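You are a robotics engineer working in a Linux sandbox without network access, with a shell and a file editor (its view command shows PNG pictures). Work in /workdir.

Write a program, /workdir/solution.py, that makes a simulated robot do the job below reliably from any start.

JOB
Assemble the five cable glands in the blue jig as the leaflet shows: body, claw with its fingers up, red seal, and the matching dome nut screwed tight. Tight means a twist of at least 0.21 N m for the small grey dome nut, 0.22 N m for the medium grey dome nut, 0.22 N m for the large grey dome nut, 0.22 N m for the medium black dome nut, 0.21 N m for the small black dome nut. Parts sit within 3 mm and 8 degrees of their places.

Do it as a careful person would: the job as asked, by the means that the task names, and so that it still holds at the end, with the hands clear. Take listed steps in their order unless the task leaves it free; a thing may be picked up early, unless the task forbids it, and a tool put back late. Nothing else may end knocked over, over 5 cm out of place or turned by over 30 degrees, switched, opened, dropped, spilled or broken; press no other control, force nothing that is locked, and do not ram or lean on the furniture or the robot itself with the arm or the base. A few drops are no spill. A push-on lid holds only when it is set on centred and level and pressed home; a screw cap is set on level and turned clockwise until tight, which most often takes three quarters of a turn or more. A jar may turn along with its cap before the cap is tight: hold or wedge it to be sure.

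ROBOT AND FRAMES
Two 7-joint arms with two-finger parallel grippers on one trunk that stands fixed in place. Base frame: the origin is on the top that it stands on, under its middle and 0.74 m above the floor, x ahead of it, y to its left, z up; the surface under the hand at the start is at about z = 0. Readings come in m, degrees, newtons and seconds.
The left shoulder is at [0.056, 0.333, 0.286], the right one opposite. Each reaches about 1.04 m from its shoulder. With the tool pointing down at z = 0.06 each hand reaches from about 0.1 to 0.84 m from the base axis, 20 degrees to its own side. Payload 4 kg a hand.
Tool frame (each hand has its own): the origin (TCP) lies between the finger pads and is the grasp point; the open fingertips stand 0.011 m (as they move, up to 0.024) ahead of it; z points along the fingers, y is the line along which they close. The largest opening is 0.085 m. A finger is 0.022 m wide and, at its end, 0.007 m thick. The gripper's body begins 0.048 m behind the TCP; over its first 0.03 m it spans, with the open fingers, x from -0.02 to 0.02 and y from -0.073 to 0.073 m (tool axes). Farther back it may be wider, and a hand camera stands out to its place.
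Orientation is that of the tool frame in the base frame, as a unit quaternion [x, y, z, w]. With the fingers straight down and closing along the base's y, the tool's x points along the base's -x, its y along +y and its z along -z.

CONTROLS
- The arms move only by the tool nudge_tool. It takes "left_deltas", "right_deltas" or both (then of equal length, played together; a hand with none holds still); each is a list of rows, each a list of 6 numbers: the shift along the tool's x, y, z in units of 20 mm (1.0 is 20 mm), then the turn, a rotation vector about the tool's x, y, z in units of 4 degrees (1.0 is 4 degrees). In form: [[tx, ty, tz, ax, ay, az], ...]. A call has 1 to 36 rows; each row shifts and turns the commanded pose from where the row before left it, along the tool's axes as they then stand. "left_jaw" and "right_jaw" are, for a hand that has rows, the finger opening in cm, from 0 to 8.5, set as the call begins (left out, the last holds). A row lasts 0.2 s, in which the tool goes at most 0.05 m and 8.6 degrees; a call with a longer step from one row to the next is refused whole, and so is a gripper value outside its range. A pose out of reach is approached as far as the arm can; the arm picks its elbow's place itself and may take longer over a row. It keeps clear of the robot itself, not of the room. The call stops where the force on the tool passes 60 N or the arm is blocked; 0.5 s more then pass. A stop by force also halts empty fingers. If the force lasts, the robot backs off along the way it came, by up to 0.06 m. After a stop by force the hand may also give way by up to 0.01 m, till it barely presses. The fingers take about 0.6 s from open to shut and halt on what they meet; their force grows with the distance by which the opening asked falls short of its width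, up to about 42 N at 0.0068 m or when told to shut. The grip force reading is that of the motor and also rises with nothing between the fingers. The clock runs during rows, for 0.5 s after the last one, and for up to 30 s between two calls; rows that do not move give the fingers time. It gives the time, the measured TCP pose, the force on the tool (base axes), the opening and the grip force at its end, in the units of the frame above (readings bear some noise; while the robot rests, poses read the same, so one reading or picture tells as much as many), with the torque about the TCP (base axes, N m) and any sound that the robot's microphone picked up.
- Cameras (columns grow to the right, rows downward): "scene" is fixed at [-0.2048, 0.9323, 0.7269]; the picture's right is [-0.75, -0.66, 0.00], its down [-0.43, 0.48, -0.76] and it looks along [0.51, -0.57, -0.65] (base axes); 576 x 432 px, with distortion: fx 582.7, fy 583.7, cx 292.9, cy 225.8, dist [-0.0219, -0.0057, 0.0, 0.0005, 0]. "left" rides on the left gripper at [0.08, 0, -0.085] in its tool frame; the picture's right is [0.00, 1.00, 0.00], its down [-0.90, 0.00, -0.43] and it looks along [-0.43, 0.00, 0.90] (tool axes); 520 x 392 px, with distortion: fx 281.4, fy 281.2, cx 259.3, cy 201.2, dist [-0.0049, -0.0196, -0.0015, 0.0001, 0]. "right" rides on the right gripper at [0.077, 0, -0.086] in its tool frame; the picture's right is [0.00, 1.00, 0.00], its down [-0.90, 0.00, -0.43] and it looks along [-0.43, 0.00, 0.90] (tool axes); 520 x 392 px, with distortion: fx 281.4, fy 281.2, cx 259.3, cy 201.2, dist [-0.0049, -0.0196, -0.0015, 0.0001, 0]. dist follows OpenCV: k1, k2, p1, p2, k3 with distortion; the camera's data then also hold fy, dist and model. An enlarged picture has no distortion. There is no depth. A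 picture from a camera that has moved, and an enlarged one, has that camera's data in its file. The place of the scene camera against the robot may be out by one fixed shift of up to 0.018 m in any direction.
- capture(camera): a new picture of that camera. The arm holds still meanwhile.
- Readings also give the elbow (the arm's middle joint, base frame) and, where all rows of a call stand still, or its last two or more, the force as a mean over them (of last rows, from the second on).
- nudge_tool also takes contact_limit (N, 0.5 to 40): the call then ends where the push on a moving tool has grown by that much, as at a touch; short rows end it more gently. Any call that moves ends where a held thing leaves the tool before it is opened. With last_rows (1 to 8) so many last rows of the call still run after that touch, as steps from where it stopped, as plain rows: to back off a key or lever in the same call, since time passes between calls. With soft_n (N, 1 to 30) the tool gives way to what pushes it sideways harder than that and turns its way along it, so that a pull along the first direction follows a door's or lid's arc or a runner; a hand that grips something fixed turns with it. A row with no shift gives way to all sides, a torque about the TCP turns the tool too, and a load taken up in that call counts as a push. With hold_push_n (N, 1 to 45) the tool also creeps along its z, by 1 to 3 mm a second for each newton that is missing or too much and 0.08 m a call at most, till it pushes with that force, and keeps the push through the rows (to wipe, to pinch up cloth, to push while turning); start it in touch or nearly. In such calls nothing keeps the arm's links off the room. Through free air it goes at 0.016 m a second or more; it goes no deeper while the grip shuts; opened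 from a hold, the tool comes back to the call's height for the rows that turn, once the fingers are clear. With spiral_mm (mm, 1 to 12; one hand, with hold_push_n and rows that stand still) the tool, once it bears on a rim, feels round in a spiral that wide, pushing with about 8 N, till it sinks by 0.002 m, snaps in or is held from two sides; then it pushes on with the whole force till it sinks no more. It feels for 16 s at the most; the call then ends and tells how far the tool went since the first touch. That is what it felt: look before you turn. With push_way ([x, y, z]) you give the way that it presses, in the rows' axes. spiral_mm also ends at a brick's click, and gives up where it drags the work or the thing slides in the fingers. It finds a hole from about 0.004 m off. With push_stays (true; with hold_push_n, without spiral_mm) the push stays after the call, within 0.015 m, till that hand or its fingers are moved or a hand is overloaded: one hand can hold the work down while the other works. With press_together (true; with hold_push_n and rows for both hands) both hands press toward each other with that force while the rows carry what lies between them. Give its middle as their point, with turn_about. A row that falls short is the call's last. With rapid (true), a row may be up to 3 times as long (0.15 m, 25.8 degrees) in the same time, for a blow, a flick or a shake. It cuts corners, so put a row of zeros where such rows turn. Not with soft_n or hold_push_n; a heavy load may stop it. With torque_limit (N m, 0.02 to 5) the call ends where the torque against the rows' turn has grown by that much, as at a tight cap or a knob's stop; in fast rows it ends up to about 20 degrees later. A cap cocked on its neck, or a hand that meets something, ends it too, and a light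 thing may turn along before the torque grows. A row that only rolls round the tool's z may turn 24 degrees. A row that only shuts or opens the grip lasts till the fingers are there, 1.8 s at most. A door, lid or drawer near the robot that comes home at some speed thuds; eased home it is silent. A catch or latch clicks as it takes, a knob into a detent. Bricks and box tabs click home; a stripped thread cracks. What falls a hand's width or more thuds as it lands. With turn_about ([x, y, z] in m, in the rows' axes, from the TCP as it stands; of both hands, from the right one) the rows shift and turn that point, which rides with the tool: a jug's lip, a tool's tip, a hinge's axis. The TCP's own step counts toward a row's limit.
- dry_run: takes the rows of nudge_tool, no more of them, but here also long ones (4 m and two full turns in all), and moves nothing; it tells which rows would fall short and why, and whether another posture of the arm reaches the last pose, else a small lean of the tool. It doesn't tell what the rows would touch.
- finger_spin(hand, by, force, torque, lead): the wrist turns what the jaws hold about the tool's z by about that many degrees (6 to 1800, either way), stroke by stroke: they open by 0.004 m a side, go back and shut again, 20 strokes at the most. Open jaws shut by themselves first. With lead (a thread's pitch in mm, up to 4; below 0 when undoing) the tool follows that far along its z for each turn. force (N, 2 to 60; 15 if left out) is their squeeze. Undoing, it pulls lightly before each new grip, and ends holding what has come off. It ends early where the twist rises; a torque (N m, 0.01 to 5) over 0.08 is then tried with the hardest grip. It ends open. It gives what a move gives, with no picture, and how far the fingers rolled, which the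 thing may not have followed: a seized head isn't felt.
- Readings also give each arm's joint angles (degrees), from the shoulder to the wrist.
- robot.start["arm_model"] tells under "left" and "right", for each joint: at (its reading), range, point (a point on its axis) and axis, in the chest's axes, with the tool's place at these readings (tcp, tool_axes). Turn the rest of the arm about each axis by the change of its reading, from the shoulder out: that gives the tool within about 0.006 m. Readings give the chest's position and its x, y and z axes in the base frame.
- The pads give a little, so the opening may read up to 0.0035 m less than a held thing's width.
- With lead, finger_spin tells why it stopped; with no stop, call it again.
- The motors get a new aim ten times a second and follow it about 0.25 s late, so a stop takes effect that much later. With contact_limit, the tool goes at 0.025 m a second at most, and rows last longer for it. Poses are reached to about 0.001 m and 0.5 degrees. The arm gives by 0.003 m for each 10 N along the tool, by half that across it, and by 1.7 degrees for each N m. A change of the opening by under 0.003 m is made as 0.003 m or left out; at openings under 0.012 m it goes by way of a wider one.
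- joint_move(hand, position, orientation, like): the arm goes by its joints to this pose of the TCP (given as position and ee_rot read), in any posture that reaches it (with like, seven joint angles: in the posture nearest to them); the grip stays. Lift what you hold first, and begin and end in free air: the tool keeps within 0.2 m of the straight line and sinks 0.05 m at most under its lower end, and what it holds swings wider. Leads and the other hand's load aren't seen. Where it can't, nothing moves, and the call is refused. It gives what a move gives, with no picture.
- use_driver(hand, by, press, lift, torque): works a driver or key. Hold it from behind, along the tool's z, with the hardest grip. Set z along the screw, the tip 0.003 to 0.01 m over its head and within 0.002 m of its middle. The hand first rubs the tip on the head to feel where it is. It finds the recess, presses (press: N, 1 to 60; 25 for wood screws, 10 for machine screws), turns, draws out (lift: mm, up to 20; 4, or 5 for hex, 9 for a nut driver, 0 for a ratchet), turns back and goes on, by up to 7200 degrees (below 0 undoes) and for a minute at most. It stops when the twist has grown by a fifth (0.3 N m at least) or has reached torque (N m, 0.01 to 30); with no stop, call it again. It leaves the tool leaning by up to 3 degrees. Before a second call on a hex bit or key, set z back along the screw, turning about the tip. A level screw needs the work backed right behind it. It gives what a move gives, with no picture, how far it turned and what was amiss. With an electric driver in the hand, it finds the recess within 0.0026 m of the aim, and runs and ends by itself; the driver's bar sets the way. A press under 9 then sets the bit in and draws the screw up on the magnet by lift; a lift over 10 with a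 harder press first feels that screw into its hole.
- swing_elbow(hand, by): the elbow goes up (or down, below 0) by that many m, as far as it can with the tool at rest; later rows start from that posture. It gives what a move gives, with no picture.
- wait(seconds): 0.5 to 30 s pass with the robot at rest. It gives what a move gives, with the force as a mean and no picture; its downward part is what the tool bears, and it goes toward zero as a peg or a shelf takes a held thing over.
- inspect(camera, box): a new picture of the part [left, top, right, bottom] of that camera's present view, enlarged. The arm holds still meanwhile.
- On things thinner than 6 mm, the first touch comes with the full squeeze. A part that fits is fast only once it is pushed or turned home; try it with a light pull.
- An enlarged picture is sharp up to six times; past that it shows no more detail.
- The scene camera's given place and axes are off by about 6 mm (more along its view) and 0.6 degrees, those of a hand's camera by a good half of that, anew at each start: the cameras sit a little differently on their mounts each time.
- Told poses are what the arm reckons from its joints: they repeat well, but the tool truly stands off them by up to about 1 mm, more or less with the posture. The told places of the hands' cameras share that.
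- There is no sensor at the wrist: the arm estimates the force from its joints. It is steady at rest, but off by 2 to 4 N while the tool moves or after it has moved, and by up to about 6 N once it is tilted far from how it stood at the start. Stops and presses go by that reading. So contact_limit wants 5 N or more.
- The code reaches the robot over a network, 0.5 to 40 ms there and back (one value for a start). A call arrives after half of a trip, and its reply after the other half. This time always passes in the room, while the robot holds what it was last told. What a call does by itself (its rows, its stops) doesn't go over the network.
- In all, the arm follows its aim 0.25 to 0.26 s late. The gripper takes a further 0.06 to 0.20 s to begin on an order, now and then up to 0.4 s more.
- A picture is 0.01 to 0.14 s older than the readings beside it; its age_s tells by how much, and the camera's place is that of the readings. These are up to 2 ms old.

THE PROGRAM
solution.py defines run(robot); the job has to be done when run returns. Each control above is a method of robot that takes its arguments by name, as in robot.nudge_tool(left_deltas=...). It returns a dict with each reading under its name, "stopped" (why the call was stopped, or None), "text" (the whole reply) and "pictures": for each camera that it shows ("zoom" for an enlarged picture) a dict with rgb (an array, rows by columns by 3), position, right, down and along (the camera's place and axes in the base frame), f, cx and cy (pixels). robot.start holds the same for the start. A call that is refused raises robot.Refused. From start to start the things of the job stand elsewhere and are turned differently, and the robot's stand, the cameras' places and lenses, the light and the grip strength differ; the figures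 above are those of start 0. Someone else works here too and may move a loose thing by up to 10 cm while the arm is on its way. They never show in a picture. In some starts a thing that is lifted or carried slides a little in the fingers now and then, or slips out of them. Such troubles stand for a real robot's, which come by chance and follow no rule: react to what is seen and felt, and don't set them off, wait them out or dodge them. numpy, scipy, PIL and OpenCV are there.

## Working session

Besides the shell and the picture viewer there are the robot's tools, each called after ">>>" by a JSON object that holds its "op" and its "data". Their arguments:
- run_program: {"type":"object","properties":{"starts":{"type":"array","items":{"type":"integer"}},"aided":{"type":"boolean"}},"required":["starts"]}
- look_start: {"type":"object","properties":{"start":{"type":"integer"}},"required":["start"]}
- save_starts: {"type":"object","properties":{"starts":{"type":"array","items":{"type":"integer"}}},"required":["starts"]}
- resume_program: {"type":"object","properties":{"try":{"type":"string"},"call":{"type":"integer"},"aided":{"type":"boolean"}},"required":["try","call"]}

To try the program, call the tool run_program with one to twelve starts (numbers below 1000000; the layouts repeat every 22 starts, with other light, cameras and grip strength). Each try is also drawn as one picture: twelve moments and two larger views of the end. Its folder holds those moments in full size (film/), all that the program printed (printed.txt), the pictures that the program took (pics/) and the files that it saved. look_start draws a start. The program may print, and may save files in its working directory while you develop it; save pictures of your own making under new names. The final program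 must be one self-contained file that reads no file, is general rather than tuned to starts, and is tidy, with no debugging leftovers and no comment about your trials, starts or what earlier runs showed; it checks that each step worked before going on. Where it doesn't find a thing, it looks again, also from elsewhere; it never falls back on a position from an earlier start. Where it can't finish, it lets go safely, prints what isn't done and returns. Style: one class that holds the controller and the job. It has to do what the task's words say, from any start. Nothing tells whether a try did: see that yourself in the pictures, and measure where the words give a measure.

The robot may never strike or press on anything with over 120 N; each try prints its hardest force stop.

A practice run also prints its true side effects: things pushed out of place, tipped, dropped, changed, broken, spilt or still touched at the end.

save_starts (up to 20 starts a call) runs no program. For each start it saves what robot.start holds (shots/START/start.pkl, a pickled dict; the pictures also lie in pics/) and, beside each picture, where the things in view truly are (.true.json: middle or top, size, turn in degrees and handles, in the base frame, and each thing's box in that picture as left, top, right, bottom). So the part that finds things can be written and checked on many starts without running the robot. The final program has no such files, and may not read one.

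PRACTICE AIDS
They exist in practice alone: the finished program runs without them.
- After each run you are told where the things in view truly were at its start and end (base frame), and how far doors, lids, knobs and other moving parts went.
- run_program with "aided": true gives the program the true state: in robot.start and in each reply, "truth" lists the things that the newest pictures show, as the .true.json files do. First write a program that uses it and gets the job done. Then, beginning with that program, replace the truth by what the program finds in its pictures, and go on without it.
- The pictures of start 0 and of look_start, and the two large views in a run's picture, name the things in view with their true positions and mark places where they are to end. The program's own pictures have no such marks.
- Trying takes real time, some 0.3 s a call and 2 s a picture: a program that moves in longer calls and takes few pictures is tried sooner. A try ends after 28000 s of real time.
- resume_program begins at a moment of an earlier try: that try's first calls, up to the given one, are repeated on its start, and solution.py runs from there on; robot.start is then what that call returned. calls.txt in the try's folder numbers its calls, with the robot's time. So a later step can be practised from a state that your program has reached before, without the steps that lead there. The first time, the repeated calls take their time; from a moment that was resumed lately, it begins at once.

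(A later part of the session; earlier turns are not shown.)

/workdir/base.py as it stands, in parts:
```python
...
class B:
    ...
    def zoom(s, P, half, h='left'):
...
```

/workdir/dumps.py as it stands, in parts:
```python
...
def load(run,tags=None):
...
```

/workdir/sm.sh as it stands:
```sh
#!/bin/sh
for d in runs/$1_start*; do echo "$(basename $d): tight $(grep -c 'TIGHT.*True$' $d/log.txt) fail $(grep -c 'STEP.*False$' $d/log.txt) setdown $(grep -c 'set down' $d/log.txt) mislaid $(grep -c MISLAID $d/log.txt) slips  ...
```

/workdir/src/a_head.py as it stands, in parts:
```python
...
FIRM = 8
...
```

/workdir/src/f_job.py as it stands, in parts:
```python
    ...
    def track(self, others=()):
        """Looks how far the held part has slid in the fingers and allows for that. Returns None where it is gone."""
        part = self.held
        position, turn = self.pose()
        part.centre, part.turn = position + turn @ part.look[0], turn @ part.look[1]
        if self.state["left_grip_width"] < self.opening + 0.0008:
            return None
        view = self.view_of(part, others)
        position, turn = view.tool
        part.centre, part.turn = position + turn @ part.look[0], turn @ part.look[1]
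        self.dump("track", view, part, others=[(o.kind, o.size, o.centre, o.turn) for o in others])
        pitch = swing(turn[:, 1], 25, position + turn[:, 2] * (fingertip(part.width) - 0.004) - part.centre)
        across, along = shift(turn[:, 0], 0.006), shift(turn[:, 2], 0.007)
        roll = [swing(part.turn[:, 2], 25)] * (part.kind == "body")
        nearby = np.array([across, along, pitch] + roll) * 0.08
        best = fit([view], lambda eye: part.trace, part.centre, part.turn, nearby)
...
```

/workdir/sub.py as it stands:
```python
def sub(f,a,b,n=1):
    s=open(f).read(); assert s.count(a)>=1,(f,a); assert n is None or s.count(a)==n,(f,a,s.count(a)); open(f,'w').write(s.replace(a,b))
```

```bash
cd /workdir && cat dumps.py | head -40; cat > e60.py <<'E'
import pickle, glob, numpy as np, sys
rows=[]
for d in sorted(glob.glob("runs/031_start*")):
    with open(d+"/views.pkl","rb") as f:
        while True:
            try: r=pickle.load(f)
            except EOFError: break
            if r["tag"]=="track":
                p=r["part"]; s=r["state"]
                rows.append((d[-2:], r["t"], p["kind"], p["size"], (s["left_grip_width"]-p["width"])*1000, s["left_gripper_force"]))
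import collections
g=collections.defaultdict(list)
for r in rows: g[r[2],r[3]].append(r[4:])
for k in sorted(g):
    a=np.array(g[k]); print(k,len(a),np.percentile(a[:,0],[0,5,50,95,100]).round(1),np.percentile(a[:,1],[0,5,50,95,100]).round(1))
for r in rows:
    if r[5]<12: print(r)
E
python3 e60.py
```

```text
from dev import *
import pickle
NS=SimpleNamespace
def load(run,tags=None):
    out=[]
    if not os.path.exists(f'/workdir/runs/{run}/views.pkl'): return out
    with open(f'/workdir/runs/{run}/views.pkl','rb') as f:
        while True:
            try: d=pickle.load(f)
            except EOFError: break
            d=NS(**d); d.run=run
            if tags is None or getattr(d,'tag',None) in tags: out.append(d)
    return out
def pic(d):
    p=dict(d.picture); p['rgb']=cv2.imdecode(p['rgb'],1); return p
def ctl(d):
    g=GlandAssembler.__new__(GlandAssembler); g.state=dict(d.state,t=d.t); g.jig=d.jig; g.boards=d.boards; g.clutter=d.clutter; g.camera_error=d.error
    g.note=lambda *a:None; g.dump=lambda *a,**k:None; g.held=None; g.rescues=[]; g.opening=0.03
    g.pockets=[t for t in d.things if t.kind=='pocket']; 
    for k in g.pockets: k.stack=[]
    g.parts=[]
    for t in d.things:
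        if t.kind=='pocket': continue
        k=[k for k in g.pockets if np.linalg.norm((k.centre-t.centre)[:2])<0.006 and t.centre[2]>0.003]
        (k[0].stack if k else g.parts).append(t)
    P,R=g.pose(); c=make_camera(d.picture,d.error); m=getattr(d,'mount',None) or NS(eye=R.T@(c.eye-P),axes=c.axes@R); g.__class__=type('G',(GlandAssembler,),dict(mount=m)); g.mountings=[]; g.first_places=[t.centre for t in d.things if t.kind!="pocket"]; g.aim=(P,R)
    g.picture=lambda *a,**k: g.viewed(pic(d))
    return g
def tile(ims,cols,f='/tmp/m.png',s=1):
    ims=[cv2.resize(np.asarray(i,'u1'),None,fx=s,fy=s,interpolation=cv2.INTER_AREA) for i in ims]
    while len(ims)%cols: ims.append(ims[0]*0)
    Image.fromarray(np.vstack([np.hstack(ims[i:i+cols]) for i in range(0,len(ims),cols)])).save(f)
def label(im,text):
    im=np.ascontiguousarray(im); cv2.putText(im,text,(3,18),0,0.6,(0,0,0),4); cv2.putText(im,text,(3,18),0,0.6,(255,255,0),1); return im
('body', 0) 53 [-1.2 -1.  -0.8 -0.3 -0.3] [13.9 15.7 19.6 26.  28.4]
('body', 1) 52 [-1.1 -1.1 -1.  -0.6 -0.6] [16.8 16.9 19.2 25.9 26.7]
('body', 2) 26 [-1.  -1.  -0.5 -0.1 -0.1] [16.9 17.  20.7 25.4 25.6]
('claw', 0) 64 [-3.5 -3.5 -0.8 -0.3 -0.3] [ 0.   0.  18.5 22.  24.2]
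('claw', 1) 58 [-1.5 -1.5 -0.9 -0.5 -0.5] [15.8 16.3 18.3 21.1 22.2]
('claw', 2) 26 [-1.9 -1.9 -0.9 -0.5 -0.5] [17.  17.3 18.2 20.9 20.9]
('nut', 0) 120 [-1.4 -0.4 -0.1  0.   0.2] [19.3 20.7 21.7 42.  43.4]
('nut', 1) 71 [-0.2 -0.2  0.   0.   0. ] [21.  21.2 24.9 43.2 43.8]
('nut', 2) 29 [-0.2 -0.2  0.   0.   0. ] [21.2 21.6 23.7 42.5 43.3]
('seal', 0) 60 [-1.3 -1.3 -1.1 -0.8 -0.8] [ 9.7 10.2 14.4 25.  27.5]
('seal', 1) 60 [-1.8 -1.7 -1.4 -1.1 -0.8] [10.1 10.2 14.  22.1 24. ]
('seal', 2) 30 [-2.3 -2.3 -1.6 -1.2 -1.2] [ 9.7 10.1 13.1 20.2 20.3]
('60', 410.4, 'seal', 1, -1.7000000000000002, 11.9)
('61', 232.8, 'seal', 2, -1.3999999999999986, 9.7)
('61', 236.4, 'seal', 2, -1.3999999999999986, 10.1)
('61', 290.5, 'seal', 1, -1.5000000000000013, 10.1)
('61', 293.6, 'seal', 1, -1.5000000000000013, 10.2)
('61', 352.7, 'seal', 1, -1.1000000000000003, 10.5)
('61', 355.6, 'seal', 1, -1.1000000000000003, 10.9)
('61', 403.7, 'seal', 0, -1.1000000000000003, 10.5)
('61', 405.7, 'seal', 0, -1.1000000000000003, 10.0)
('61', 409.5, 'seal', 0, -1.1000000000000003, 10.2)
('61', 423.8, 'seal', 0, -0.9000000000000015, 9.7)
('61', 426.9, 'seal', 0, -0.9000000000000015, 10.0)
('61', 504.0, 'seal', 0, -0.9000000000000015, 10.6)
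('61', 507.1, 'seal', 0, -0.9000000000000015, 10.3)
('62', 532.0, 'claw', 0, -3.4999999999999996, 0.0)
('62', 536.6, 'claw', 0, -3.4999999999999996, 0.1)
('62', 540.8, 'claw', 0, -3.4999999999999996, 0.0)
('62', 542.3, 'claw', 0, -3.4999999999999996, 0.1)
('62', 543.7, 'claw', 0, -3.4999999999999996, 0.0)
('62', 547.5, 'claw', 0, -3.4999999999999996, 0.0)
('63', 266.4, 'seal', 2, -1.1999999999999997, 11.6)
('63', 269.4, 'seal', 2, -1.1999999999999997, 11.1)
('63', 306.6, 'seal', 1, -1.5000000000000013, 11.0)
('63', 309.5, 'seal', 1, -1.5000000000000013, 11.0)
('63', 345.5, 'seal', 1, -0.800000000000002, 10.8)
('63', 348.3, 'seal', 1, -0.800000000000002, 11.1)
('64', 220.8, 'seal', 2, -1.3000000000000025, 11.3)
('64', 224.4, 'seal', 2, -1.3000000000000025, 11.0)
('64', 242.8, 'seal', 2, -1.5999999999999972, 10.6)
('64', 245.7, 'seal', 2, -1.5999999999999972, 10.2)
('64', 292.5, 'seal', 1, -1.200000000000003, 10.2)
('64', 295.6, 'seal', 1, -1.200000000000003, 10.2)
('64', 329.9, 'seal', 1, -1.200000000000003, 10.7)
('64', 332.7, 'seal', 1, -1.200000000000003, 10.7)
('69', 288.5, 'seal', 2, -1.5999999999999972, 11.8)
('69', 291.4, 'seal', 2, -1.5999999999999972, 11.7)
('71', 288.3, 'seal', 2, -1.800000000000003, 11.2)
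('71', 291.2, 'seal', 2, -1.800000000000003, 11.0)
```

```bash
cd /workdir && cp -r src src_031b && cat > ed.py <<'E'
from sub import sub
sub("src/f_job.py", '''        if self.state["left_grip_width"] < self.opening + 0.0008:
            return None
''', '''        if self.state["left_grip_width"] < self.opening + 0.0008 or self.state["left_gripper_force"] < FIRM / 4:
            return None
''')
E
python3 ed.py && ./build.sh && timeout 500 python3 mock.py 0 2>&1 | tail -3
```

```text
All five glands are assembled and tight.
0 placed 20 tight 5 t 1001 calls 514 pics 193 staged 1 cpu 10 []
```

>>> {"op": "run_program", "data": {"starts": [72,73,74,75,76,77,78,79,80,81,82,83]}}

```text
start 72: the program ran to its end; ended at 1336 s after 837 calls; force stops 0; side effects: none; picture: runs/032_start72/film.png
truly, at the start (base frame, m): small grey gland body middle [0.397, 0.556, 0.015], turned -28.0 degrees; small claw middle [0.082, 0.555, 0.009], turned 76.0 degrees; small seal middle [0.209, 0.253, 0.008], turned -178.0 degrees; medium grey gland body middle [0.311, 0.687, 0.015], turned 109.0 degrees; medium claw middle [0.107, 0.198, 0.009], turned -115.0 degrees; medium seal middle [0.152, 0.392, 0.008], turned -59.0 degrees; large grey gland body middle [0.402, 0.243, 0.015], turned -158.0 degrees; large claw middle [0.117, 0.498, 0.009], turned 132.0 degrees; large seal middle [0.024, 0.198, 0.008], turned -38.0 degrees; medium black gland body middle [0.113, 0.691, 0.015], turned 110.0 degrees; medium claw middle [0.182, 0.623, 0.009], turned -22.0 degrees; medium seal middle [0.207, 0.697, 0.008], turned 123.0 degrees; small black gland body middle [0.245, 0.202, 0.015], turned -107.0 degrees; small claw middle [0.038, 0.406, 0.009],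 turned 156.0 degrees; small seal middle [0.471, 0.336, 0.008], turned 167.0 degrees; small grey dome nut middle [0.209, 0.503, 0.012], turned -46.0 degrees
truly, at the end (base frame, m): small grey gland body middle [0.292, 0.599, 0.021], turned -32.0 degrees; small seal middle [0.292, 0.291, 0.04], turned -166.0 degrees; medium grey gland body middle [0.292, 0.522, 0.021], turned 90.0 degrees; medium claw middle [0.292, 0.368, 0.035], turned -47.0 degrees; medium seal middle [0.291, 0.368, 0.04], turned -106.0 degrees; large grey gland body middle [0.292, 0.445, 0.021], turned -91.0 degrees; large claw middle [0.292, 0.445, 0.035], turned 82.0 degrees; large seal middle [0.291, 0.445, 0.04], turned 90.0 degrees; medium black gland body middle [0.292, 0.368, 0.021], turned 30.0 degrees; medium claw middle [0.292, 0.522, 0.035], turned 170.0 degrees; medium seal middle [0.293, 0.523, 0.04], turned 88.0 degrees; small black gland body middle [0.292, 0.291, 0.021], turned -92.0 degrees; small grey dome nut middle [0.292, 0.599, 0.04], turned -22.0 degrees; medium grey dome nut middle [0.292, 0.522, 0.04], turned 108.0 degrees; large grey dome nut middle [0.292, 0.445, 0.04], turned -150.0 degrees; medium black dome nut middle [0.292, 0.368, 0.04], turned 75.0 degrees
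All five glands are assembled and tight.

start 73: the program ran to its end; ended at 1270 s after 826 calls; force stops 0; side effects: none; picture: runs/032_start73/film.png
truly, at the start (base frame, m): small grey gland body middle [0.081, 0.247, 0.015], turned -179.0 degrees; small seal middle [0.367, 0.4, 0.008], turned 61.0 degrees; medium claw middle [0.157, 0.272, 0.009], turned -150.0 degrees; medium seal middle [0.381, 0.232, 0.008], turned 25.0 degrees; large grey gland body middle [0.443, 0.568, 0.015], turned 97.0 degrees; large claw middle [0.421, 0.481, 0.009], turned 111.0 degrees; large seal middle [0.229, 0.052, 0.008], turned -87.0 degrees; medium black gland body middle [0.434, 0.15, 0.015], turned 86.0 degrees; medium seal middle [0.217, 0.205, 0.008], turned -127.0 degrees; small black gland body middle [0.374, 0.315, 0.015], turned 92.0 degrees; small claw middle [0.361, 0.516, 0.009], turned -68.0 degrees; small grey dome nut middle [0.442, 0.41, 0.012], turned 159.0 degrees; medium grey dome nut middle [0.202, 0.126, 0.012], turned -132.0 degrees; large grey dome nut middle [0.2, 0.359, 0.012], turned 95.0 degrees; medium black dome nut middle [0.199, 0.464, 0.012], turned -160.0 degrees; small black dome nut middle [0.423, 0.006, 0.012], turned 52.0 degrees
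truly, at the end (base frame, m): small grey gland body middle [0.292, 0.449, 0.021], turned -31.0 degrees; small claw middle [0.293, 0.141, 0.035], turned 145.0 degrees; small seal middle [0.293, 0.14, 0.04], turned -2.0 degrees; medium grey gland body middle [0.292, 0.372, 0.021], turned -30.0 degrees; medium claw middle [0.293, 0.372, 0.035], turned -134.0 degrees; medium seal middle [0.292, 0.218, 0.04], turned 5.0 degrees; large grey gland body middle [0.292, 0.295, 0.021], turned 91.0 degrees; large claw middle [0.292, 0.295, 0.035], turned 79.0 degrees; large seal middle [0.292, 0.294, 0.04], turned -44.0 degrees; medium black gland body middle [0.292, 0.218, 0.021], turned 88.0 degrees; medium seal middle [0.293, 0.371, 0.04], turned -92.0 degrees; small black gland body middle [0.292, 0.141, 0.021], turned 28.0 degrees; small claw middle [0.292, 0.45, 0.035], turned -84.0 degrees; small seal middle [0.291, 0.45, 0.04], turned -66.0 degrees; small grey dome nut middle [0.292, 0.449, 0.04], turned 147.0 degrees; medium grey dome nut middle [0.292, 0.372, 0.04], turned -111.0 degrees
All five glands are assembled and tight.

start 74: the program ran to its end; ended at 1248 s after 807 calls; force stops 0; side effects: none; picture: runs/032_start74/film.png
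truly, at the start (base frame, m): small grey gland body middle [0.402, 0.231, 0.015], turned -127.0 degrees; small claw middle [0.428, 0.46, 0.009], turned 167.0 degrees; small seal middle [0.142, 0.434, 0.008], turned -65.0 degrees; medium grey gland body middle [0.164, 0.562, 0.015], turned 75.0 degrees; medium claw middle [0.379, 0.414, 0.009], turned -157.0 degrees; medium seal middle [0.345, 0.072, 0.008], turned 42.0 degrees; large grey gland body middle [0.019, 0.21, 0.015], turned -60.0 degrees; large claw middle [0.39, 0.33, 0.009], turned 91.0 degrees; large seal middle [0.546, -0.016, 0.008], turned 44.0 degrees; medium black gland body middle [0.239, 0.08, 0.015], turned -77.0 degrees; medium claw middle [0.446, 0.534, 0.009], turned 25.0 degrees; medium seal middle [0.096, 0.478, 0.008], turned 179.0 degrees; small black gland body middle [0.201, 0.208, 0.015], turned 63.0 degrees; small claw middle [0.359, 0.481, 0.009], turned 104.0 degrees; small grey dome nut middle [0.196, 0.446, 0.012], turned 72.0 degrees; medium grey dome nut middle [0.415, 0.127, 0.012], turned -93.0 degrees
truly, at the end (base frame, m): small grey gland body middle [0.292, 0.449, 0.021], turned -31.0 degrees; small claw middle [0.291, 0.45, 0.035], turned 149.0 degrees; small seal middle [0.292, 0.141, 0.04], turned -140.0 degrees; medium grey gland body middle [0.292, 0.372, 0.021], turned 28.0 degrees; medium claw middle [0.292, 0.217, 0.035], turned 151.0 degrees; medium seal middle [0.291, 0.371, 0.04], turned 79.0 degrees; large grey gland body middle [0.292, 0.295, 0.021], turned 30.0 degrees; large claw middle [0.292, 0.294, 0.035], turned 73.0 degrees; large seal middle [0.292, 0.294, 0.04], turned -79.0 degrees; medium black gland body middle [0.292, 0.218, 0.021],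 turned -31.0 degrees; medium claw middle [0.292, 0.371, 0.035], turned 4.0 degrees; small black gland body middle [0.292, 0.141, 0.021], turned 88.0 degrees; small claw middle [0.292, 0.141, 0.035], turned 42.0 degrees; small seal middle [0.291, 0.45, 0.04], turned -32.0 degrees; small grey dome nut middle [0.292, 0.449, 0.04], turned 9.0 degrees; medium grey dome nut middle [0.292, 0.372, 0.04], turned -51.0 degrees
All five glands are assembled and tight.

start 75: the program ran to its end; ended at 1124 s after 767 calls; force stops 0; side effects: none; picture: runs/032_start75/film.png
truly, at the start (base frame, m): small grey gland body middle [0.37, 0.178, 0.015], turned -10.0 degrees; small claw middle [0.264, 0.693, 0.009], turned 143.0 degrees; small seal middle [0.144, 0.57, 0.008], turned 103.0 degrees; medium grey gland body middle [0.434, 0.551, 0.015], turned -133.0 degrees; medium claw middle [0.166, 0.467, 0.009], turned 176.0 degrees; large grey gland body middle [0.388, 0.395, 0.015], turned -65.0 degrees; large claw middle [0.211, 0.639, 0.009], turned -89.0 degrees; large seal middle [0.052, 0.12, 0.008], turned -120.0 degrees; medium black gland body middle [0.32, 0.635, 0.015], turned -108.0 degrees; medium claw middle [0.404, 0.646, 0.009], turned 86.0 degrees; medium seal middle [0.187, 0.405, 0.008], turned -91.0 degrees; small black gland body middle [0.438, 0.475, 0.015], turned 97.0 degrees; small claw middle [0.218, 0.518, 0.009], turned -73.0 degrees; small seal middle [0.158, 0.308, 0.008], turned -36.0 degrees; small grey dome nut middle [0.485, 0.644, 0.012], turned 179.0 degrees; medium grey dome nut middle [0.356, 0.481, 0.012], turned -12.0 degrees
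truly, at the end (base frame, m): small grey gland body middle [0.292, 0.549, 0.021], turned 27.0 degrees; small claw middle [0.293, 0.549, 0.035], turned 113.0 degrees; small seal middle [0.293, 0.549, 0.04], turned 63.0 degrees; medium grey gland body middle [0.292, 0.472, 0.021], turned -152.0 degrees; medium claw middle [0.293, 0.472, 0.035], turned 152.0 degrees; medium seal middle [0.293, 0.317, 0.04], turned 89.0 degrees; large grey gland body middle [0.292, 0.395, 0.021], turned -91.0 degrees; large claw middle [0.293, 0.395, 0.035], turned -139.0 degrees; large seal middle [0.294, 0.395, 0.04], turned -81.0 degrees; medium black gland body middle [0.292, 0.318, 0.021], turned -151.0 degrees; medium seal middle [0.294, 0.472, 0.04], turned -106.0 degrees; small black gland body middle [0.292, 0.241, 0.021], turned 27.0 degrees; small claw middle [0.292, 0.24, 0.035], turned -124.0 degrees; small seal middle [0.292, 0.24, 0.04], turned 178.0 degrees; small grey dome nut middle [0.292, 0.549, 0.04], turned 83.0 degrees; medium grey dome nut middle [0.292, 0.472, 0.04], turned -30.0 degrees
All five glands are assembled and tight.

start 76: the program ran to its end; ended at 1186 s after 777 calls; force stops 0; side effects: none; picture: runs/032_start76/film.png
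truly, at the start (base frame, m): small grey gland body middle [0.417, 0.185, 0.015], turned 5.0 degrees; small claw middle [0.414, 0.564, 0.009], turned 112.0 degrees; small seal middle [0.195, 0.589, 0.008], turned -173.0 degrees; medium grey gland body middle [0.043, 0.494, 0.015], turned 0.0 degrees; medium claw middle [0.28, 0.669, 0.009], turned 73.0 degrees; medium seal middle [0.084, 0.427, 0.008], turned -99.0 degrees; large grey gland body middle [0.168, 0.292, 0.015], turned -79.0 degrees; large claw middle [0.09, 0.608, 0.009], turned -98.0 degrees; large seal middle [0.039, 0.09, 0.008], turned -156.0 degrees; medium black gland body middle [0.362, 0.442, 0.015], turned -113.0 degrees; medium claw middle [0.051, 0.677, 0.009], turned -131.0 degrees; medium seal middle [0.042, 0.192, 0.008], turned 15.0 degrees; small black gland body middle [0.172, 0.382, 0.015], turned 151.0 degrees; small claw middle [0.379, 0.374, 0.009], turned -127.0 degrees; small grey dome nut middle [0.435, 0.503, 0.012], turned -29.0 degrees; medium grey dome nut middle [0.404, 0.28, 0.012], turned 110.0 degrees
truly, at the end (base frame, m): small grey gland body middle [0.292, 0.549, 0.021], turned 88.0 degrees; small seal middle [0.29, 0.549, 0.04], turned 166.0 degrees; medium grey gland body middle [0.292, 0.472, 0.021], turned -91.0 degrees; medium claw middle [0.291, 0.319, 0.035], turned 2.0 degrees; large grey gland body middle [0.292, 0.395, 0.021], turned -90.0 degrees; large seal middle [0.29, 0.394, 0.04], turned -139.0 degrees; medium black gland body middle [0.292, 0.318, 0.021], turned -150.0 degrees; medium claw middle [0.291, 0.472, 0.035], turned 161.0 degrees; medium seal middle [0.29, 0.472, 0.04], turned 115.0 degrees; small black gland body middle [0.292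, 0.241, 0.021], turned 87.0 degrees; small claw middle [0.291, 0.549, 0.035], turned -97.0 degrees; small seal middle [0.291, 0.241, 0.04], turned -132.0 degrees; small grey dome nut middle [0.292, 0.549, 0.04], turned -31.0 degrees; medium grey dome nut middle [0.292, 0.472, 0.04], turned 85.0 degrees; large grey dome nut middle [0.292, 0.395, 0.04], turned -93.0 degrees; medium black dome nut middle [0.292, 0.318, 0.04], turned -123.0 degrees
All five glands are assembled and tight.

start 77: the program ran to its end; ended at 1337 s after 832 calls; force stops 0; side effects: none; picture: runs/032_start77/film.png
truly, at the start (base frame, m): small grey gland body middle [0.369, 0.407, 0.015], turned 59.0 degrees; small claw middle [0.244, 0.58, 0.009], turned -31.0 degrees; medium grey gland body middle [0.468, 0.555, 0.015], turned -60.0 degrees; medium claw middle [0.153, 0.259, 0.009], turned -58.0 degrees; medium seal middle [0.432, 0.057, 0.008], turned 147.0 degrees; large grey gland body middle [0.432, 0.253, 0.015], turned -79.0 degrees; large seal middle [0.203, 0.09, 0.008], turned -69.0 degrees; medium claw middle [0.166, 0.378, 0.009], turned -160.0 degrees; medium seal middle [0.136, 0.111, 0.008], turned 23.0 degrees; small black gland body middle [0.55, 0.029, 0.015], turned 154.0 degrees; small claw middle [0.42, 0.411, 0.009], turned 94.0 degrees; small seal middle [0.199, 0.142, 0.008], turned -96.0 degrees; small grey dome nut middle [0.375, 0.484, 0.012], turned 110.0 degrees; medium grey dome nut middle [0.42, -0.029, 0.012], turned 71.0 degrees; large grey dome nut middle [0.422, 0.13, 0.012], turned -5.0 degrees; medium black dome nut middle [0.436, 0.354, 0.012], turned -83.0 degrees
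truly, at the end (base frame, m): small grey gland body middle [0.292, 0.449, 0.021], turned 87.0 degrees; small seal middle [0.293, 0.449, 0.04], turned -8.0 degrees; medium grey gland body middle [0.292, 0.372, 0.021], turned -90.0 degrees; medium claw middle [0.292, 0.372, 0.035], turned -13.0 degrees; medium seal middle [0.293, 0.372, 0.04], turned 179.0 degrees; large grey gland body middle [0.292, 0.295, 0.021], turned -31.0 degrees; large claw middle [0.293, 0.295, 0.035], turned 122.0 degrees; large seal middle [0.293, 0.295, 0.04], turned -13.0 degrees; medium black gland body middle [0.292, 0.218, 0.021], turned -151.0 degrees; medium claw middle [0.293, 0.218, 0.035], turned 117.0 degrees; medium seal middle [0.294, 0.218, 0.04], turned 60.0 degrees; small black gland body middle [0.292, 0.141, 0.021], turned -92.0 degrees; small claw middle [0.292, 0.449, 0.035], turned 137.0 degrees; small seal middle [0.293, 0.141, 0.04], turned -97.0 degrees; small grey dome nut middle [0.292, 0.449, 0.04], turned 73.0 degrees; medium grey dome nut middle [0.292, 0.372, 0.04], turned 138.0 degrees
All five glands are assembled and tight.

start 78: the program ran to its end; ended at 1441 s after 900 calls; force stops 0; side effects: none; picture: runs/032_start78/film.png
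truly, at the start (base frame, m): small grey gland body middle [0.146, 0.267, 0.015], turned -94.0 degrees; small claw middle [0.209, 0.345, 0.009], turned -43.0 degrees; small seal middle [0.145, 0.367, 0.008], turned -93.0 degrees; medium grey gland body middle [0.43, 0.471, 0.015], turned -166.0 degrees; medium claw middle [0.206, 0.505, 0.009], turned -153.0 degrees; medium seal middle [0.342, 0.074, 0.008], turned 178.0 degrees; large grey gland body middle [0.388, 0.295, 0.015], turned -65.0 degrees; large claw middle [0.32, 0.565, 0.009], turned -52.0 degrees; large seal middle [0.208, 0.066, 0.008], turned 121.0 degrees; medium black gland body middle [0.039, 0.429, 0.015], turned 23.0 degrees; medium claw middle [0.44, 0.539, 0.009], turned 81.0 degrees; medium seal middle [0.06, 0.232, 0.008], turned -38.0 degrees; small black gland body middle [0.136, 0.023, 0.015], turned -73.0 degrees; small claw middle [0.132, 0.327, 0.009], turned -153.0 degrees; small seal middle [0.451, 0.062, 0.008], turned 12.0 degrees; small grey dome nut middle [0.51, 0.552, 0.012], turned 24.0 degrees
truly, at the end (base frame, m): small grey gland body middle [0.292, 0.449, 0.021], turned 89.0 degrees; small seal middle [0.293, 0.14, 0.04], turned -37.0 degrees; medium grey gland body middle [0.292, 0.372, 0.021], turned -151.0 degrees; medium claw middle [0.292, 0.218, 0.035], turned 123.0 degrees; medium seal middle [0.293, 0.372, 0.04], turned -146.0 degrees; large grey gland body middle [0.292, 0.295, 0.021], turned -150.0 degrees; large seal middle [0.292, 0.296, 0.04], turned 164.0 degrees; medium black gland body middle [0.292, 0.218, 0.021], turned -90.0 degrees; medium claw middle [0.292, 0.373, 0.035], turned 59.0 degrees; medium seal middle [0.293, 0.218, 0.04], turned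 40.0 degrees; small black gland body middle [0.292, 0.141, 0.021], turned -91.0 degrees; small claw middle [0.292, 0.14, 0.035], turned -39.0 degrees; small seal middle [0.292, 0.448, 0.04], turned 58.0 degrees; small grey dome nut middle [0.292, 0.449, 0.04], turned -103.0 degrees; medium grey dome nut middle [0.292, 0.372, 0.04], turned 75.0 degrees; large grey dome nut middle [0.292, 0.295, 0.04], turned -134.0 degrees
All five glands are assembled and tight.

start 79: the program ran to its end; ended at 1212 s after 810 calls; force stops 0; side effects: none; picture: runs/032_start79/film.png
truly, at the start (base frame, m): small grey gland body middle [0.311, 0.233, 0.015], turned -30.0 degrees; small claw middle [0.208, 0.682, 0.009], turned -83.0 degrees; small seal middle [0.077, 0.255, 0.008], turned -78.0 degrees; medium grey gland body middle [0.297, 0.665, 0.015], turned 3.0 degrees; medium claw middle [0.374, 0.686, 0.009], turned -173.0 degrees; medium seal middle [0.09, 0.539, 0.008], turned -37.0 degrees; large grey gland body middle [0.333, 0.433, 0.015], turned -89.0 degrees; large claw middle [0.035, 0.711, 0.009], turned -87.0 degrees; large seal middle [0.184, 0.239, 0.008], turned 33.0 degrees; medium black gland body middle [0.334, 0.529, 0.015], turned -91.0 degrees; medium claw middle [0.12, 0.625, 0.009], turned -71.0 degrees; medium seal middle [0.085, 0.407, 0.008], turned 173.0 degrees; small black gland body middle [0.374, 0.24, 0.015], turned -94.0 degrees; small claw middle [-0.013, 0.44, 0.009], turned 79.0 degrees; small seal middle [0.096, 0.13, 0.008], turned 46.0 degrees; small grey dome nut middle [0.341, 0.595, 0.012], turned 101.0 degrees
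truly, at the end (base frame, m): small grey gland body middle [0.242, 0.599, 0.021], turned 28.0 degrees; small seal middle [0.244, 0.291, 0.04], turned 93.0 degrees; medium grey gland body middle [0.242, 0.522, 0.021], turned -30.0 degrees; medium claw middle [0.243, 0.521, 0.035], turned -179.0 degrees; large grey gland body middle [0.242, 0.445, 0.021], turned -91.0 degrees; large seal middle [0.244, 0.445, 0.04], turned 103.0 degrees; medium black gland body middle [0.242, 0.368, 0.021], turned -91.0 degrees; medium seal middle [0.244, 0.367, 0.04], turned 92.0 degrees; small black gland body middle [0.242, 0.291, 0.021], turned -92.0 degrees; small claw middle [0.243, 0.291, 0.035], turned -63.0 degrees; small seal middle [0.243, 0.6, 0.04], turned 169.0 degrees; small grey dome nut middle [0.242, 0.599, 0.04], turned 39.0 degrees; medium grey dome nut middle [0.242, 0.522, 0.04], turned 164.0 degrees; large grey dome nut middle [0.242, 0.445, 0.04], turned 30.0 degrees; medium black dome nut middle [0.242, 0.368, 0.04], turned -53.0 degrees; small black dome nut middle [0.242, 0.291, 0.04], turned -151.0 degrees
All five glands are assembled and tight.

start 80: the program ran to its end; ended at 1103 s after 758 calls; force stops 0; side effects: none; picture: runs/032_start80/film.png
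truly, at the start (base frame, m): small grey gland body middle [0.371, 0.53, 0.015], turned -104.0 degrees; small claw middle [0.309, 0.787, 0.009], turned -134.0 degrees; small seal middle [0.103, 0.407, 0.008], turned 74.0 degrees; medium grey gland body middle [0.221, 0.74, 0.015], turned -130.0 degrees; medium claw middle [0.367, 0.299, 0.009], turned 101.0 degrees; medium seal middle [0.199, 0.528, 0.008], turned -82.0 degrees; large grey gland body middle [0.406, 0.661, 0.015], turned 91.0 degrees; large claw middle [0.015, 0.658, 0.009], turned -114.0 degrees; large seal middle [0.232, 0.269, 0.008], turned 100.0 degrees; medium black gland body middle [0.202, 0.604, 0.015], turned -11.0 degrees; medium claw middle [0.134, 0.524, 0.009], turned 158.0 degrees; medium seal middle [0.383, 0.394, 0.008], turned 15.0 degrees; small black gland body middle [0.152, 0.316, 0.015], turned -138.0 degrees; small claw middle [0.122, 0.623, 0.009], turned -39.0 degrees; small seal middle [0.191, 0.463, 0.008], turned -139.0 degrees; small grey dome nut middle [0.34, 0.735, 0.012], turned 100.0 degrees
truly, at the end (base frame, m): small grey gland body middle [0.292, 0.649, 0.021], turned -91.0 degrees; small seal middle [0.293, 0.34, 0.04], turned 18.0 degrees; medium grey gland body middle [0.292, 0.572, 0.021], turned -151.0 degrees; medium claw middle [0.292, 0.418, 0.035], turned 125.0 degrees; medium seal middle [0.293, 0.572, 0.04], turned -110.0 degrees; large grey gland body middle [0.292, 0.495, 0.021], turned 89.0 degrees; large seal middle [0.293, 0.494, 0.04], turned 162.0 degrees; medium black gland body middle [0.292, 0.418, 0.021], turned -31.0 degrees; medium claw middle [0.293, 0.572, 0.035], turned 137.0 degrees; medium seal middle [0.292, 0.418, 0.04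], turned 27.0 degrees; small black gland body middle [0.292, 0.341, 0.021], turned -92.0 degrees; small claw middle [0.292, 0.65, 0.035], turned -76.0 degrees; small seal middle [0.293, 0.65, 0.04], turned -130.0 degrees; small grey dome nut middle [0.292, 0.649, 0.04], turned 49.0 degrees; medium grey dome nut middle [0.292, 0.572, 0.04], turned -74.0 degrees; large grey dome nut middle [0.292, 0.495, 0.04], turned -144.0 degrees
All five glands are assembled and tight.

start 81: the program ran to its end; ended at 1130 s after 763 calls; force stops 0; side effects: none; picture: runs/032_start81/film.png
truly, at the start (base frame, m): small grey gland body middle [0.507, 0.222, 0.015], turned -109.0 degrees; small claw middle [0.421, 0.696, 0.009], turned 116.0 degrees; small seal middle [0.166, 0.271, 0.008], turned 95.0 degrees; medium grey gland body middle [0.362, 0.727, 0.015], turned 8.0 degrees; medium claw middle [0.322, 0.258, 0.009], turned -67.0 degrees; medium seal middle [0.126, 0.454, 0.008], turned -116.0 degrees; large grey gland body middle [0.178, 0.577, 0.015], turned 6.0 degrees; large claw middle [0.128, 0.657, 0.009], turned -66.0 degrees; large seal middle [0.166, 0.393, 0.008], turned 72.0 degrees; medium black gland body middle [0.182, 0.734, 0.015], turned 66.0 degrees; medium claw middle [0.252, 0.752, 0.009], turned 142.0 degrees; medium seal middle [0.083, 0.582, 0.008], turned -60.0 degrees; small black gland body middle [0.428, 0.198, 0.015], turned -142.0 degrees; small claw middle [0.375, 0.673, 0.009], turned 7.0 degrees; small seal middle [0.188, 0.449, 0.008], turned -79.0 degrees; small grey dome nut middle [0.371, 0.617, 0.012], turned -154.0 degrees
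truly, at the end (base frame, m): small grey gland body middle [0.292, 0.649, 0.021], turned -33.0 degrees; small claw middle [0.291, 0.34, 0.035], turned 61.0 degrees; small seal middle [0.291, 0.34, 0.04], turned 139.0 degrees; medium grey gland body middle [0.292, 0.572, 0.021], turned 31.0 degrees; medium claw middle [0.291, 0.572, 0.035], turned 19.0 degrees; medium seal middle [0.291, 0.572, 0.04], turned -134.0 degrees; large grey gland body middle [0.292, 0.495, 0.021], turned -30.0 degrees; large claw middle [0.291, 0.495, 0.035], turned -117.0 degrees; large seal middle [0.291, 0.496, 0.04], turned 87.0 degrees; medium black gland body middle [0.292, 0.418, 0.021], turned 30.0 degrees; medium claw middle [0.291, 0.418, 0.035], turned 87.0 degrees; medium seal middle [0.291, 0.417, 0.04], turned -134.0 degrees; small black gland body middle [0.292, 0.341, 0.021], turned -153.0 degrees; small claw middle [0.291, 0.649, 0.035], turned -14.0 degrees; small seal middle [0.291, 0.648, 0.04], turned -88.0 degrees; small grey dome nut middle [0.292, 0.649, 0.04], turned 167.0 degrees
All five glands are assembled and tight.

start 82: the program ran to its end; ended at 1288 s after 829 calls; force stops 0; side effects: none; picture: runs/032_start82/film.png
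truly, at the start (base frame, m): small grey gland body middle [0.525, -0.01, 0.015], turned -26.0 degrees; small claw middle [0.132, 0.577, 0.009], turned 136.0 degrees; small seal middle [0.05, 0.238, 0.008], turned -38.0 degrees; medium grey gland body middle [0.493, 0.547, 0.015], turned -78.0 degrees; medium claw middle [0.241, 0.567, 0.009], turned 122.0 degrees; large grey gland body middle [0.172, 0.474, 0.015], turned -54.0 degrees; large claw middle [0.167, 0.381, 0.009], turned -51.0 degrees; large seal middle [0.09, 0.166, 0.008], turned 147.0 degrees; medium black gland body middle [0.392, 0.492, 0.015], turned -122.0 degrees; medium claw middle [0.38, 0.219, 0.009], turned -30.0 degrees; medium seal middle [0.139, 0.317, 0.008], turned -119.0 degrees; small black gland body middle [0.431, 0.031, 0.015], turned 48.0 degrees; small claw middle [0.205, 0.317, 0.009], turned -39.0 degrees; small seal middle [0.121, 0.079, 0.008], turned -8.0 degrees; small grey dome nut middle [0.325, 0.501, 0.012], turned 92.0 degrees; medium grey dome nut middle [0.436, 0.111, 0.012], turned -60.0 degrees
truly, at the end (base frame, m): small grey gland body middle [0.292, 0.449, 0.021], turned -93.0 degrees; small claw middle [0.292, 0.45, 0.035], turned 83.0 degrees; small seal middle [0.291, 0.142, 0.04], turned 9.0 degrees; medium grey gland body middle [0.292, 0.372, 0.021], turned -152.0 degrees; medium seal middle [0.291, 0.219, 0.04], turned -40.0 degrees; large grey gland body middle [0.292, 0.295, 0.021], turned -90.0 degrees; large claw middle [0.292, 0.296, 0.035], turned -72.0 degrees; large seal middle [0.292, 0.296, 0.04], turned -146.0 degrees; medium black gland body middle [0.292, 0.218, 0.021], turned -151.0 degrees; medium claw middle [0.292, 0.372,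 0.035], turned -8.0 degrees; medium seal middle [0.292, 0.372, 0.04], turned -81.0 degrees; small black gland body middle [0.292, 0.141, 0.021], turned 27.0 degrees; small seal middle [0.293, 0.45, 0.04], turned 99.0 degrees; small grey dome nut middle [0.292, 0.449, 0.04], turned 20.0 degrees; medium grey dome nut middle [0.292, 0.372, 0.04], turned 14.0 degrees; large grey dome nut middle [0.292, 0.295, 0.04], turned -130.0 degrees
All five glands are assembled and tight.

start 83: the program ran to its end; ended at 1115 s after 756 calls; force stops 0; side effects: none; picture: runs/032_start83/film.png
truly, at the start (base frame, m): small grey gland body middle [0.377, 0.271, 0.015], turned -90.0 degrees; small claw middle [0.108, 0.729, 0.009], turned 5.0 degrees; small seal middle [0.177, 0.527, 0.008], turned 156.0 degrees; medium grey gland body middle [0.217, 0.689, 0.015], turned -48.0 degrees; medium claw middle [0.105, 0.662, 0.009], turned -92.0 degrees; medium seal middle [0.128, 0.525, 0.008], turned -35.0 degrees; large grey gland body middle [0.357, 0.476, 0.015], turned 92.0 degrees; large claw middle [0.292, 0.748, 0.009], turned 143.0 degrees; medium black gland body middle [0.43, 0.569, 0.015], turned -65.0 degrees; medium claw middle [0.134, 0.4, 0.009], turned -71.0 degrees; medium seal middle [0.176, 0.451, 0.008], turned -178.0 degrees; small black gland body middle [0.2, 0.358, 0.015], turned -120.0 degrees; small claw middle [0.445, 0.761, 0.009], turned 95.0 degrees; small seal middle [0.198, 0.266, 0.008], turned 124.0 degrees; small grey dome nut middle [0.362, 0.731, 0.012], turned -90.0 degrees; medium grey dome nut middle [0.376, 0.378, 0.012], turned -139.0 degrees
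truly, at the end (base frame, m): small grey gland body middle [0.292, 0.649, 0.021], turned -32.0 degrees; small seal middle [0.291, 0.342, 0.04], turned 81.0 degrees; medium grey gland body middle [0.292, 0.572, 0.021], turned -91.0 degrees; medium seal middle [0.292, 0.573, 0.04], turned -71.0 degrees; large grey gland body middle [0.292, 0.495, 0.021], turned 89.0 degrees; large seal middle [0.291, 0.495, 0.04], turned 144.0 degrees; medium black gland body middle [0.292, 0.418, 0.021], turned -90.0 degrees; medium claw middle [0.293, 0.418, 0.035], turned -99.0 degrees; medium seal middle [0.293, 0.418, 0.04], turned 140.0 degrees; small black gland body middle [0.292, 0.341, 0.021], turned -153.0 degrees; small seal middle [0.291, 0.649, 0.04], turned -169.0 degrees; small grey dome nut middle [0.292, 0.649, 0.04], turned -135.0 degrees; medium grey dome nut middle [0.292, 0.572, 0.04], turned -140.0 degrees; large grey dome nut middle [0.292, 0.495, 0.04], turned -145.0 degrees; medium black dome nut middle [0.292, 0.418, 0.04], turned 11.0 degrees; small black dome nut middle [0.292, 0.341, 0.04], turned -67.0 degrees
All five glands are assembled and tight.
```

```bash
cd /workdir && ./sm.sh 032 && grep -h -E "STOP|REFUSED|CRASH|MISLAID|feel " runs/032_start*/log.txt | cut -c1-200 | head -40; ls runs/032_start72
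```

```text
032_start72: tight 5 fail 3 setdown 4 mislaid 3 slips 2 rescue 2 t 1335
032_start73: tight 5 fail 5 setdown 5 mislaid 0 slips 0 rescue 0 t 1269
032_start74: tight 5 fail 4 setdown 3 mislaid 1 slips 0 rescue 0 t 1247
032_start75: tight 5 fail 3 setdown 3 mislaid 0 slips 0 rescue 0 t 1123
032_start76: tight 5 fail 4 setdown 4 mislaid 0 slips 0 rescue 0 t 1184
032_start77: tight 5 fail 5 setdown 4 mislaid 3 slips 2 rescue 1 t 1335
032_start78: tight 5 fail 6 setdown 8 mislaid 4 slips 3 rescue 2 t 1439
032_start79: tight 5 fail 3 setdown 3 mislaid 0 slips 0 rescue 0 t 1211
032_start80: tight 5 fail 3 setdown 2 mislaid 1 slips 0 rescue 0 t 1101
032_start81: tight 5 fail 3 setdown 2 mislaid 1 slips 0 rescue 0 t 1129
032_start82: tight 5 fail 5 setdown 5 mislaid 0 slips 0 rescue 0 t 1286
032_start83: tight 5 fail 2 setdown 2 mislaid 0 slips 0 rescue 0 t 1113
259   STOP stopped in row 5 (left hand): the held thing left the tool; the commanded pose is now the measured one [0.0, 0.0, -1.2] [0.228, 0.547, 0.091]
259   MISLAID claw 1 [0.227, 0.547, 0.06] stopped in row 5 (left hand): the held thing left the tool; the commanded pose is now the measured one
298   MISLAID claw 1 [0.154, 0.6, 0.014] None
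362   MISLAID claw 1 [0.402, 0.595, 0.003] None
338   MISLAID seal 1 [0.095, 0.477, 0.0] None
585   STOP stopped in row 1 (left hand): it sank and bears again, or is held from two sides; the commanded pose is now the measured one [-2.1, -2.4, -1.9] [0.292, 0.473, 0.059]
585   feel [-2.3, 0.0, -2.5] [-2.1, -2.4, -1.9] stopped in row 1 (left hand): it sank and bears again, or is held from two sides; the commanded pose is now the measured one t: 585.4
167   STOP stopped in row 6 (left hand): the held thing left the tool; the commanded pose is now the measured one [0.0, 2.0, -0.9] [0.42, 0.407, 0.088]
167   MISLAID body 1 [0.42, 0.407, 0.047] stopped in row 6 (left hand): the held thing left the tool; the commanded pose is now the measured one
231   MISLAID body 1 [0.432, 0.546, 0.017] None
278   STOP stopped in row 1 (left hand): it sank and bears again, or is held from two sides; the commanded pose is now the measured one [-0.7, 1.8, -0.1] [0.292, 0.217, 0.047]
278   feel [-0.1, -0.7, -4.3] [-0.7, 1.8, -0.1] stopped in row 1 (left hand): it sank and bears again, or is held from two sides; the commanded pose is now the measured one t: 277.6
362   MISLAID seal 2 [0.203, 0.09, 0.0] None
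94   STOP stopped in row 2 (left hand): the held thing left the tool; the commanded pose is now the measured one [-0.4, 0.4, 1.8] [0.296, 0.292, 0.084]
101   MISLAID body 2 [0.293, 0.295, 0.006] None
176   MISLAID body 2 [0.409, 0.284, 0.017] None
215   MISLAID body 2 [0.433, 0.296, 0.001] None
380   STOP stopped in row 8 (left hand): the held thing left the tool; the commanded pose is now the measured one [-0.5, 0.3, -0.7] [0.399, 0.27, 0.065]
382   MISLAID body 0 [0.402, 0.265, 0.02] None
79   MISLAID body 2 [0.407, 0.66, 0.0] None
82   MISLAID body 2 [0.178, 0.576, 0.0] None
calls.txt
film
film.png
log.txt
pics
printed.txt
solution.py
views.pkl
```

View /workdir/runs/032_start78/film.png

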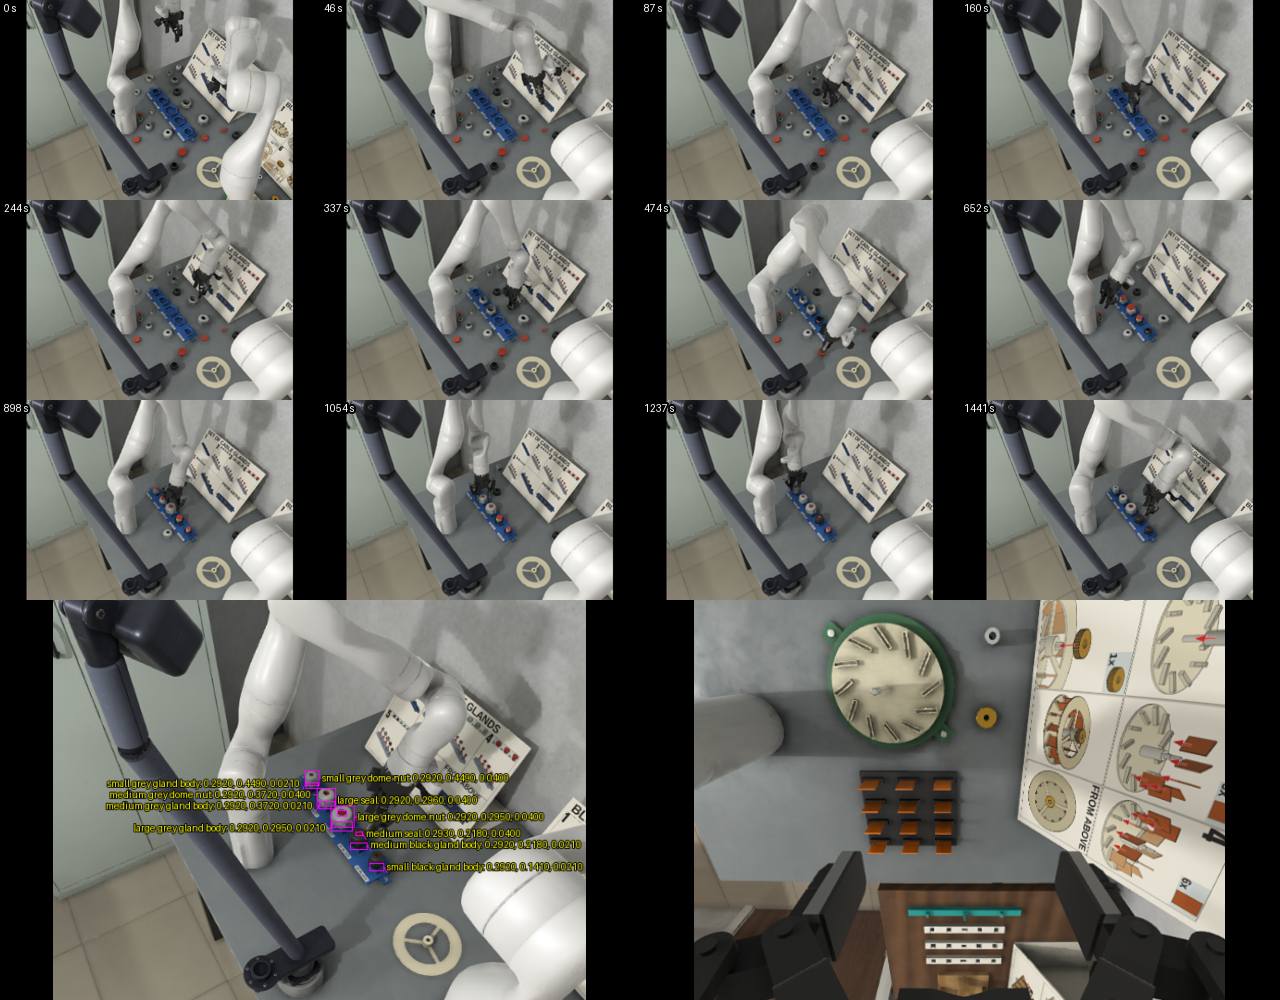

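```bash
cd /workdir && cat > last.py <<'E'
import sys, glob, re, numpy as np, cv2
from PIL import Image
rows=[]
for d in sorted(glob.glob(f"runs/{sys.argv[1]}_start*"), key=lambda s:int(s.split("start")[1])):
    ps=sorted(glob.glob(d+"/pics/*zoom.png"), key=lambda p:int(re.search(r"/(\d+)_",p[p.index("/pics"):]).group(1)))[-5:]
    ims=[cv2.resize(np.array(Image.open(p).convert("RGB")),(156,118),interpolation=cv2.INTER_AREA) for p in ps]
    im=np.ascontiguousarray(np.hstack(ims)); t=d.split("start")[1]
    cv2.putText(im,t,(3,16),0,0.55,(0,0,0),4); cv2.putText(im,t,(3,16),0,0.55,(255,255,0),1)
    rows.append(im)
while len(rows)%2: rows.append(rows[0]*0)
Image.fromarray(np.vstack([np.hstack([rows[i],np.full((118,8,3),255,'u1'),rows[i+1]]) for i in range(0,len(rows),2)])).save("/tmp/m.png")
E
ls runs/032_start72/pics | tail -4; python3 last.py 032; grep -B4 TIGHT runs/032_start72/log.txt | cut -c1-170 | head -12; tail -30 runs/032_start72/calls.txt | cut -c1-200
```

```text
893_zoom.json
893_zoom.png
895_zoom.json
895_zoom.png
715   settle [-0.1, 0.446, 0.679]
719   turn 1467 w 0.4 z -0.7 [0.1, -0.054] [0.1, -0.1, -0.3] 0.08 stopped in row 5 (left hand): the torque
723   turn 1471 w 0.4 z 0.3 [-0.0, 0.046] [-1.2, -1.0, -0.5] 0.03 stopped in row 3 (left hand): the torque
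726   seated nut 2 0.82 [-0.048, -0.354] tilt 0.6 0.83
726 TIGHT 2 False True
--
834   settle [0.416, 0.293, 0.73]
838   turn 1465 w 0.0 z -0.1 [-0.184, -0.107] [0.6, -1.4, -0.4] 0.14 stopped in row 4 (left hand): the torque
842   turn 1467 w 0.0 z -0.1 [-0.084, -0.107] [0.2, -1.3, -0.9] 0.08 stopped in row 3 (left hand): the torque
845   seated nut 1 0.87 [-1.12, -0.33] tilt 0.4 0.87
845 TIGHT 1 False True
--
808 1298.1 s nudge_tool
809 1299.0 s nudge_tool
810 1302.8 s nudge_tool
811 1303.5 s nudge_tool
812 1305.0 s nudge_tool
813 1308.7 s nudge_tool
814 1310.0 s nudge_tool
815 1313.8 s nudge_tool
816 1314.5 s nudge_tool
817 1316.1 s nudge_tool
818 1318.0 s nudge_tool
819 1319.0 s nudge_tool
820 1319.7 s nudge_tool
821 1321.3 s nudge_tool
822 1322.4 s nudge_tool
823 1323.3 s nudge_tool
824 1324.1 s nudge_tool
825 1325.2 s nudge_tool
826 1325.2 s inspect
827 1328.4 s joint_move
828 1328.5 s inspect
829 1329.9 s joint_move
830 1329.9 s inspect
831 1331.5 s joint_move
832 1331.5 s inspect
833 1333.2 s joint_move
834 1333.2 s inspect
835 1334.8 s joint_move
836 1334.8 s inspect
837 1336.3 s nudge_tool
```

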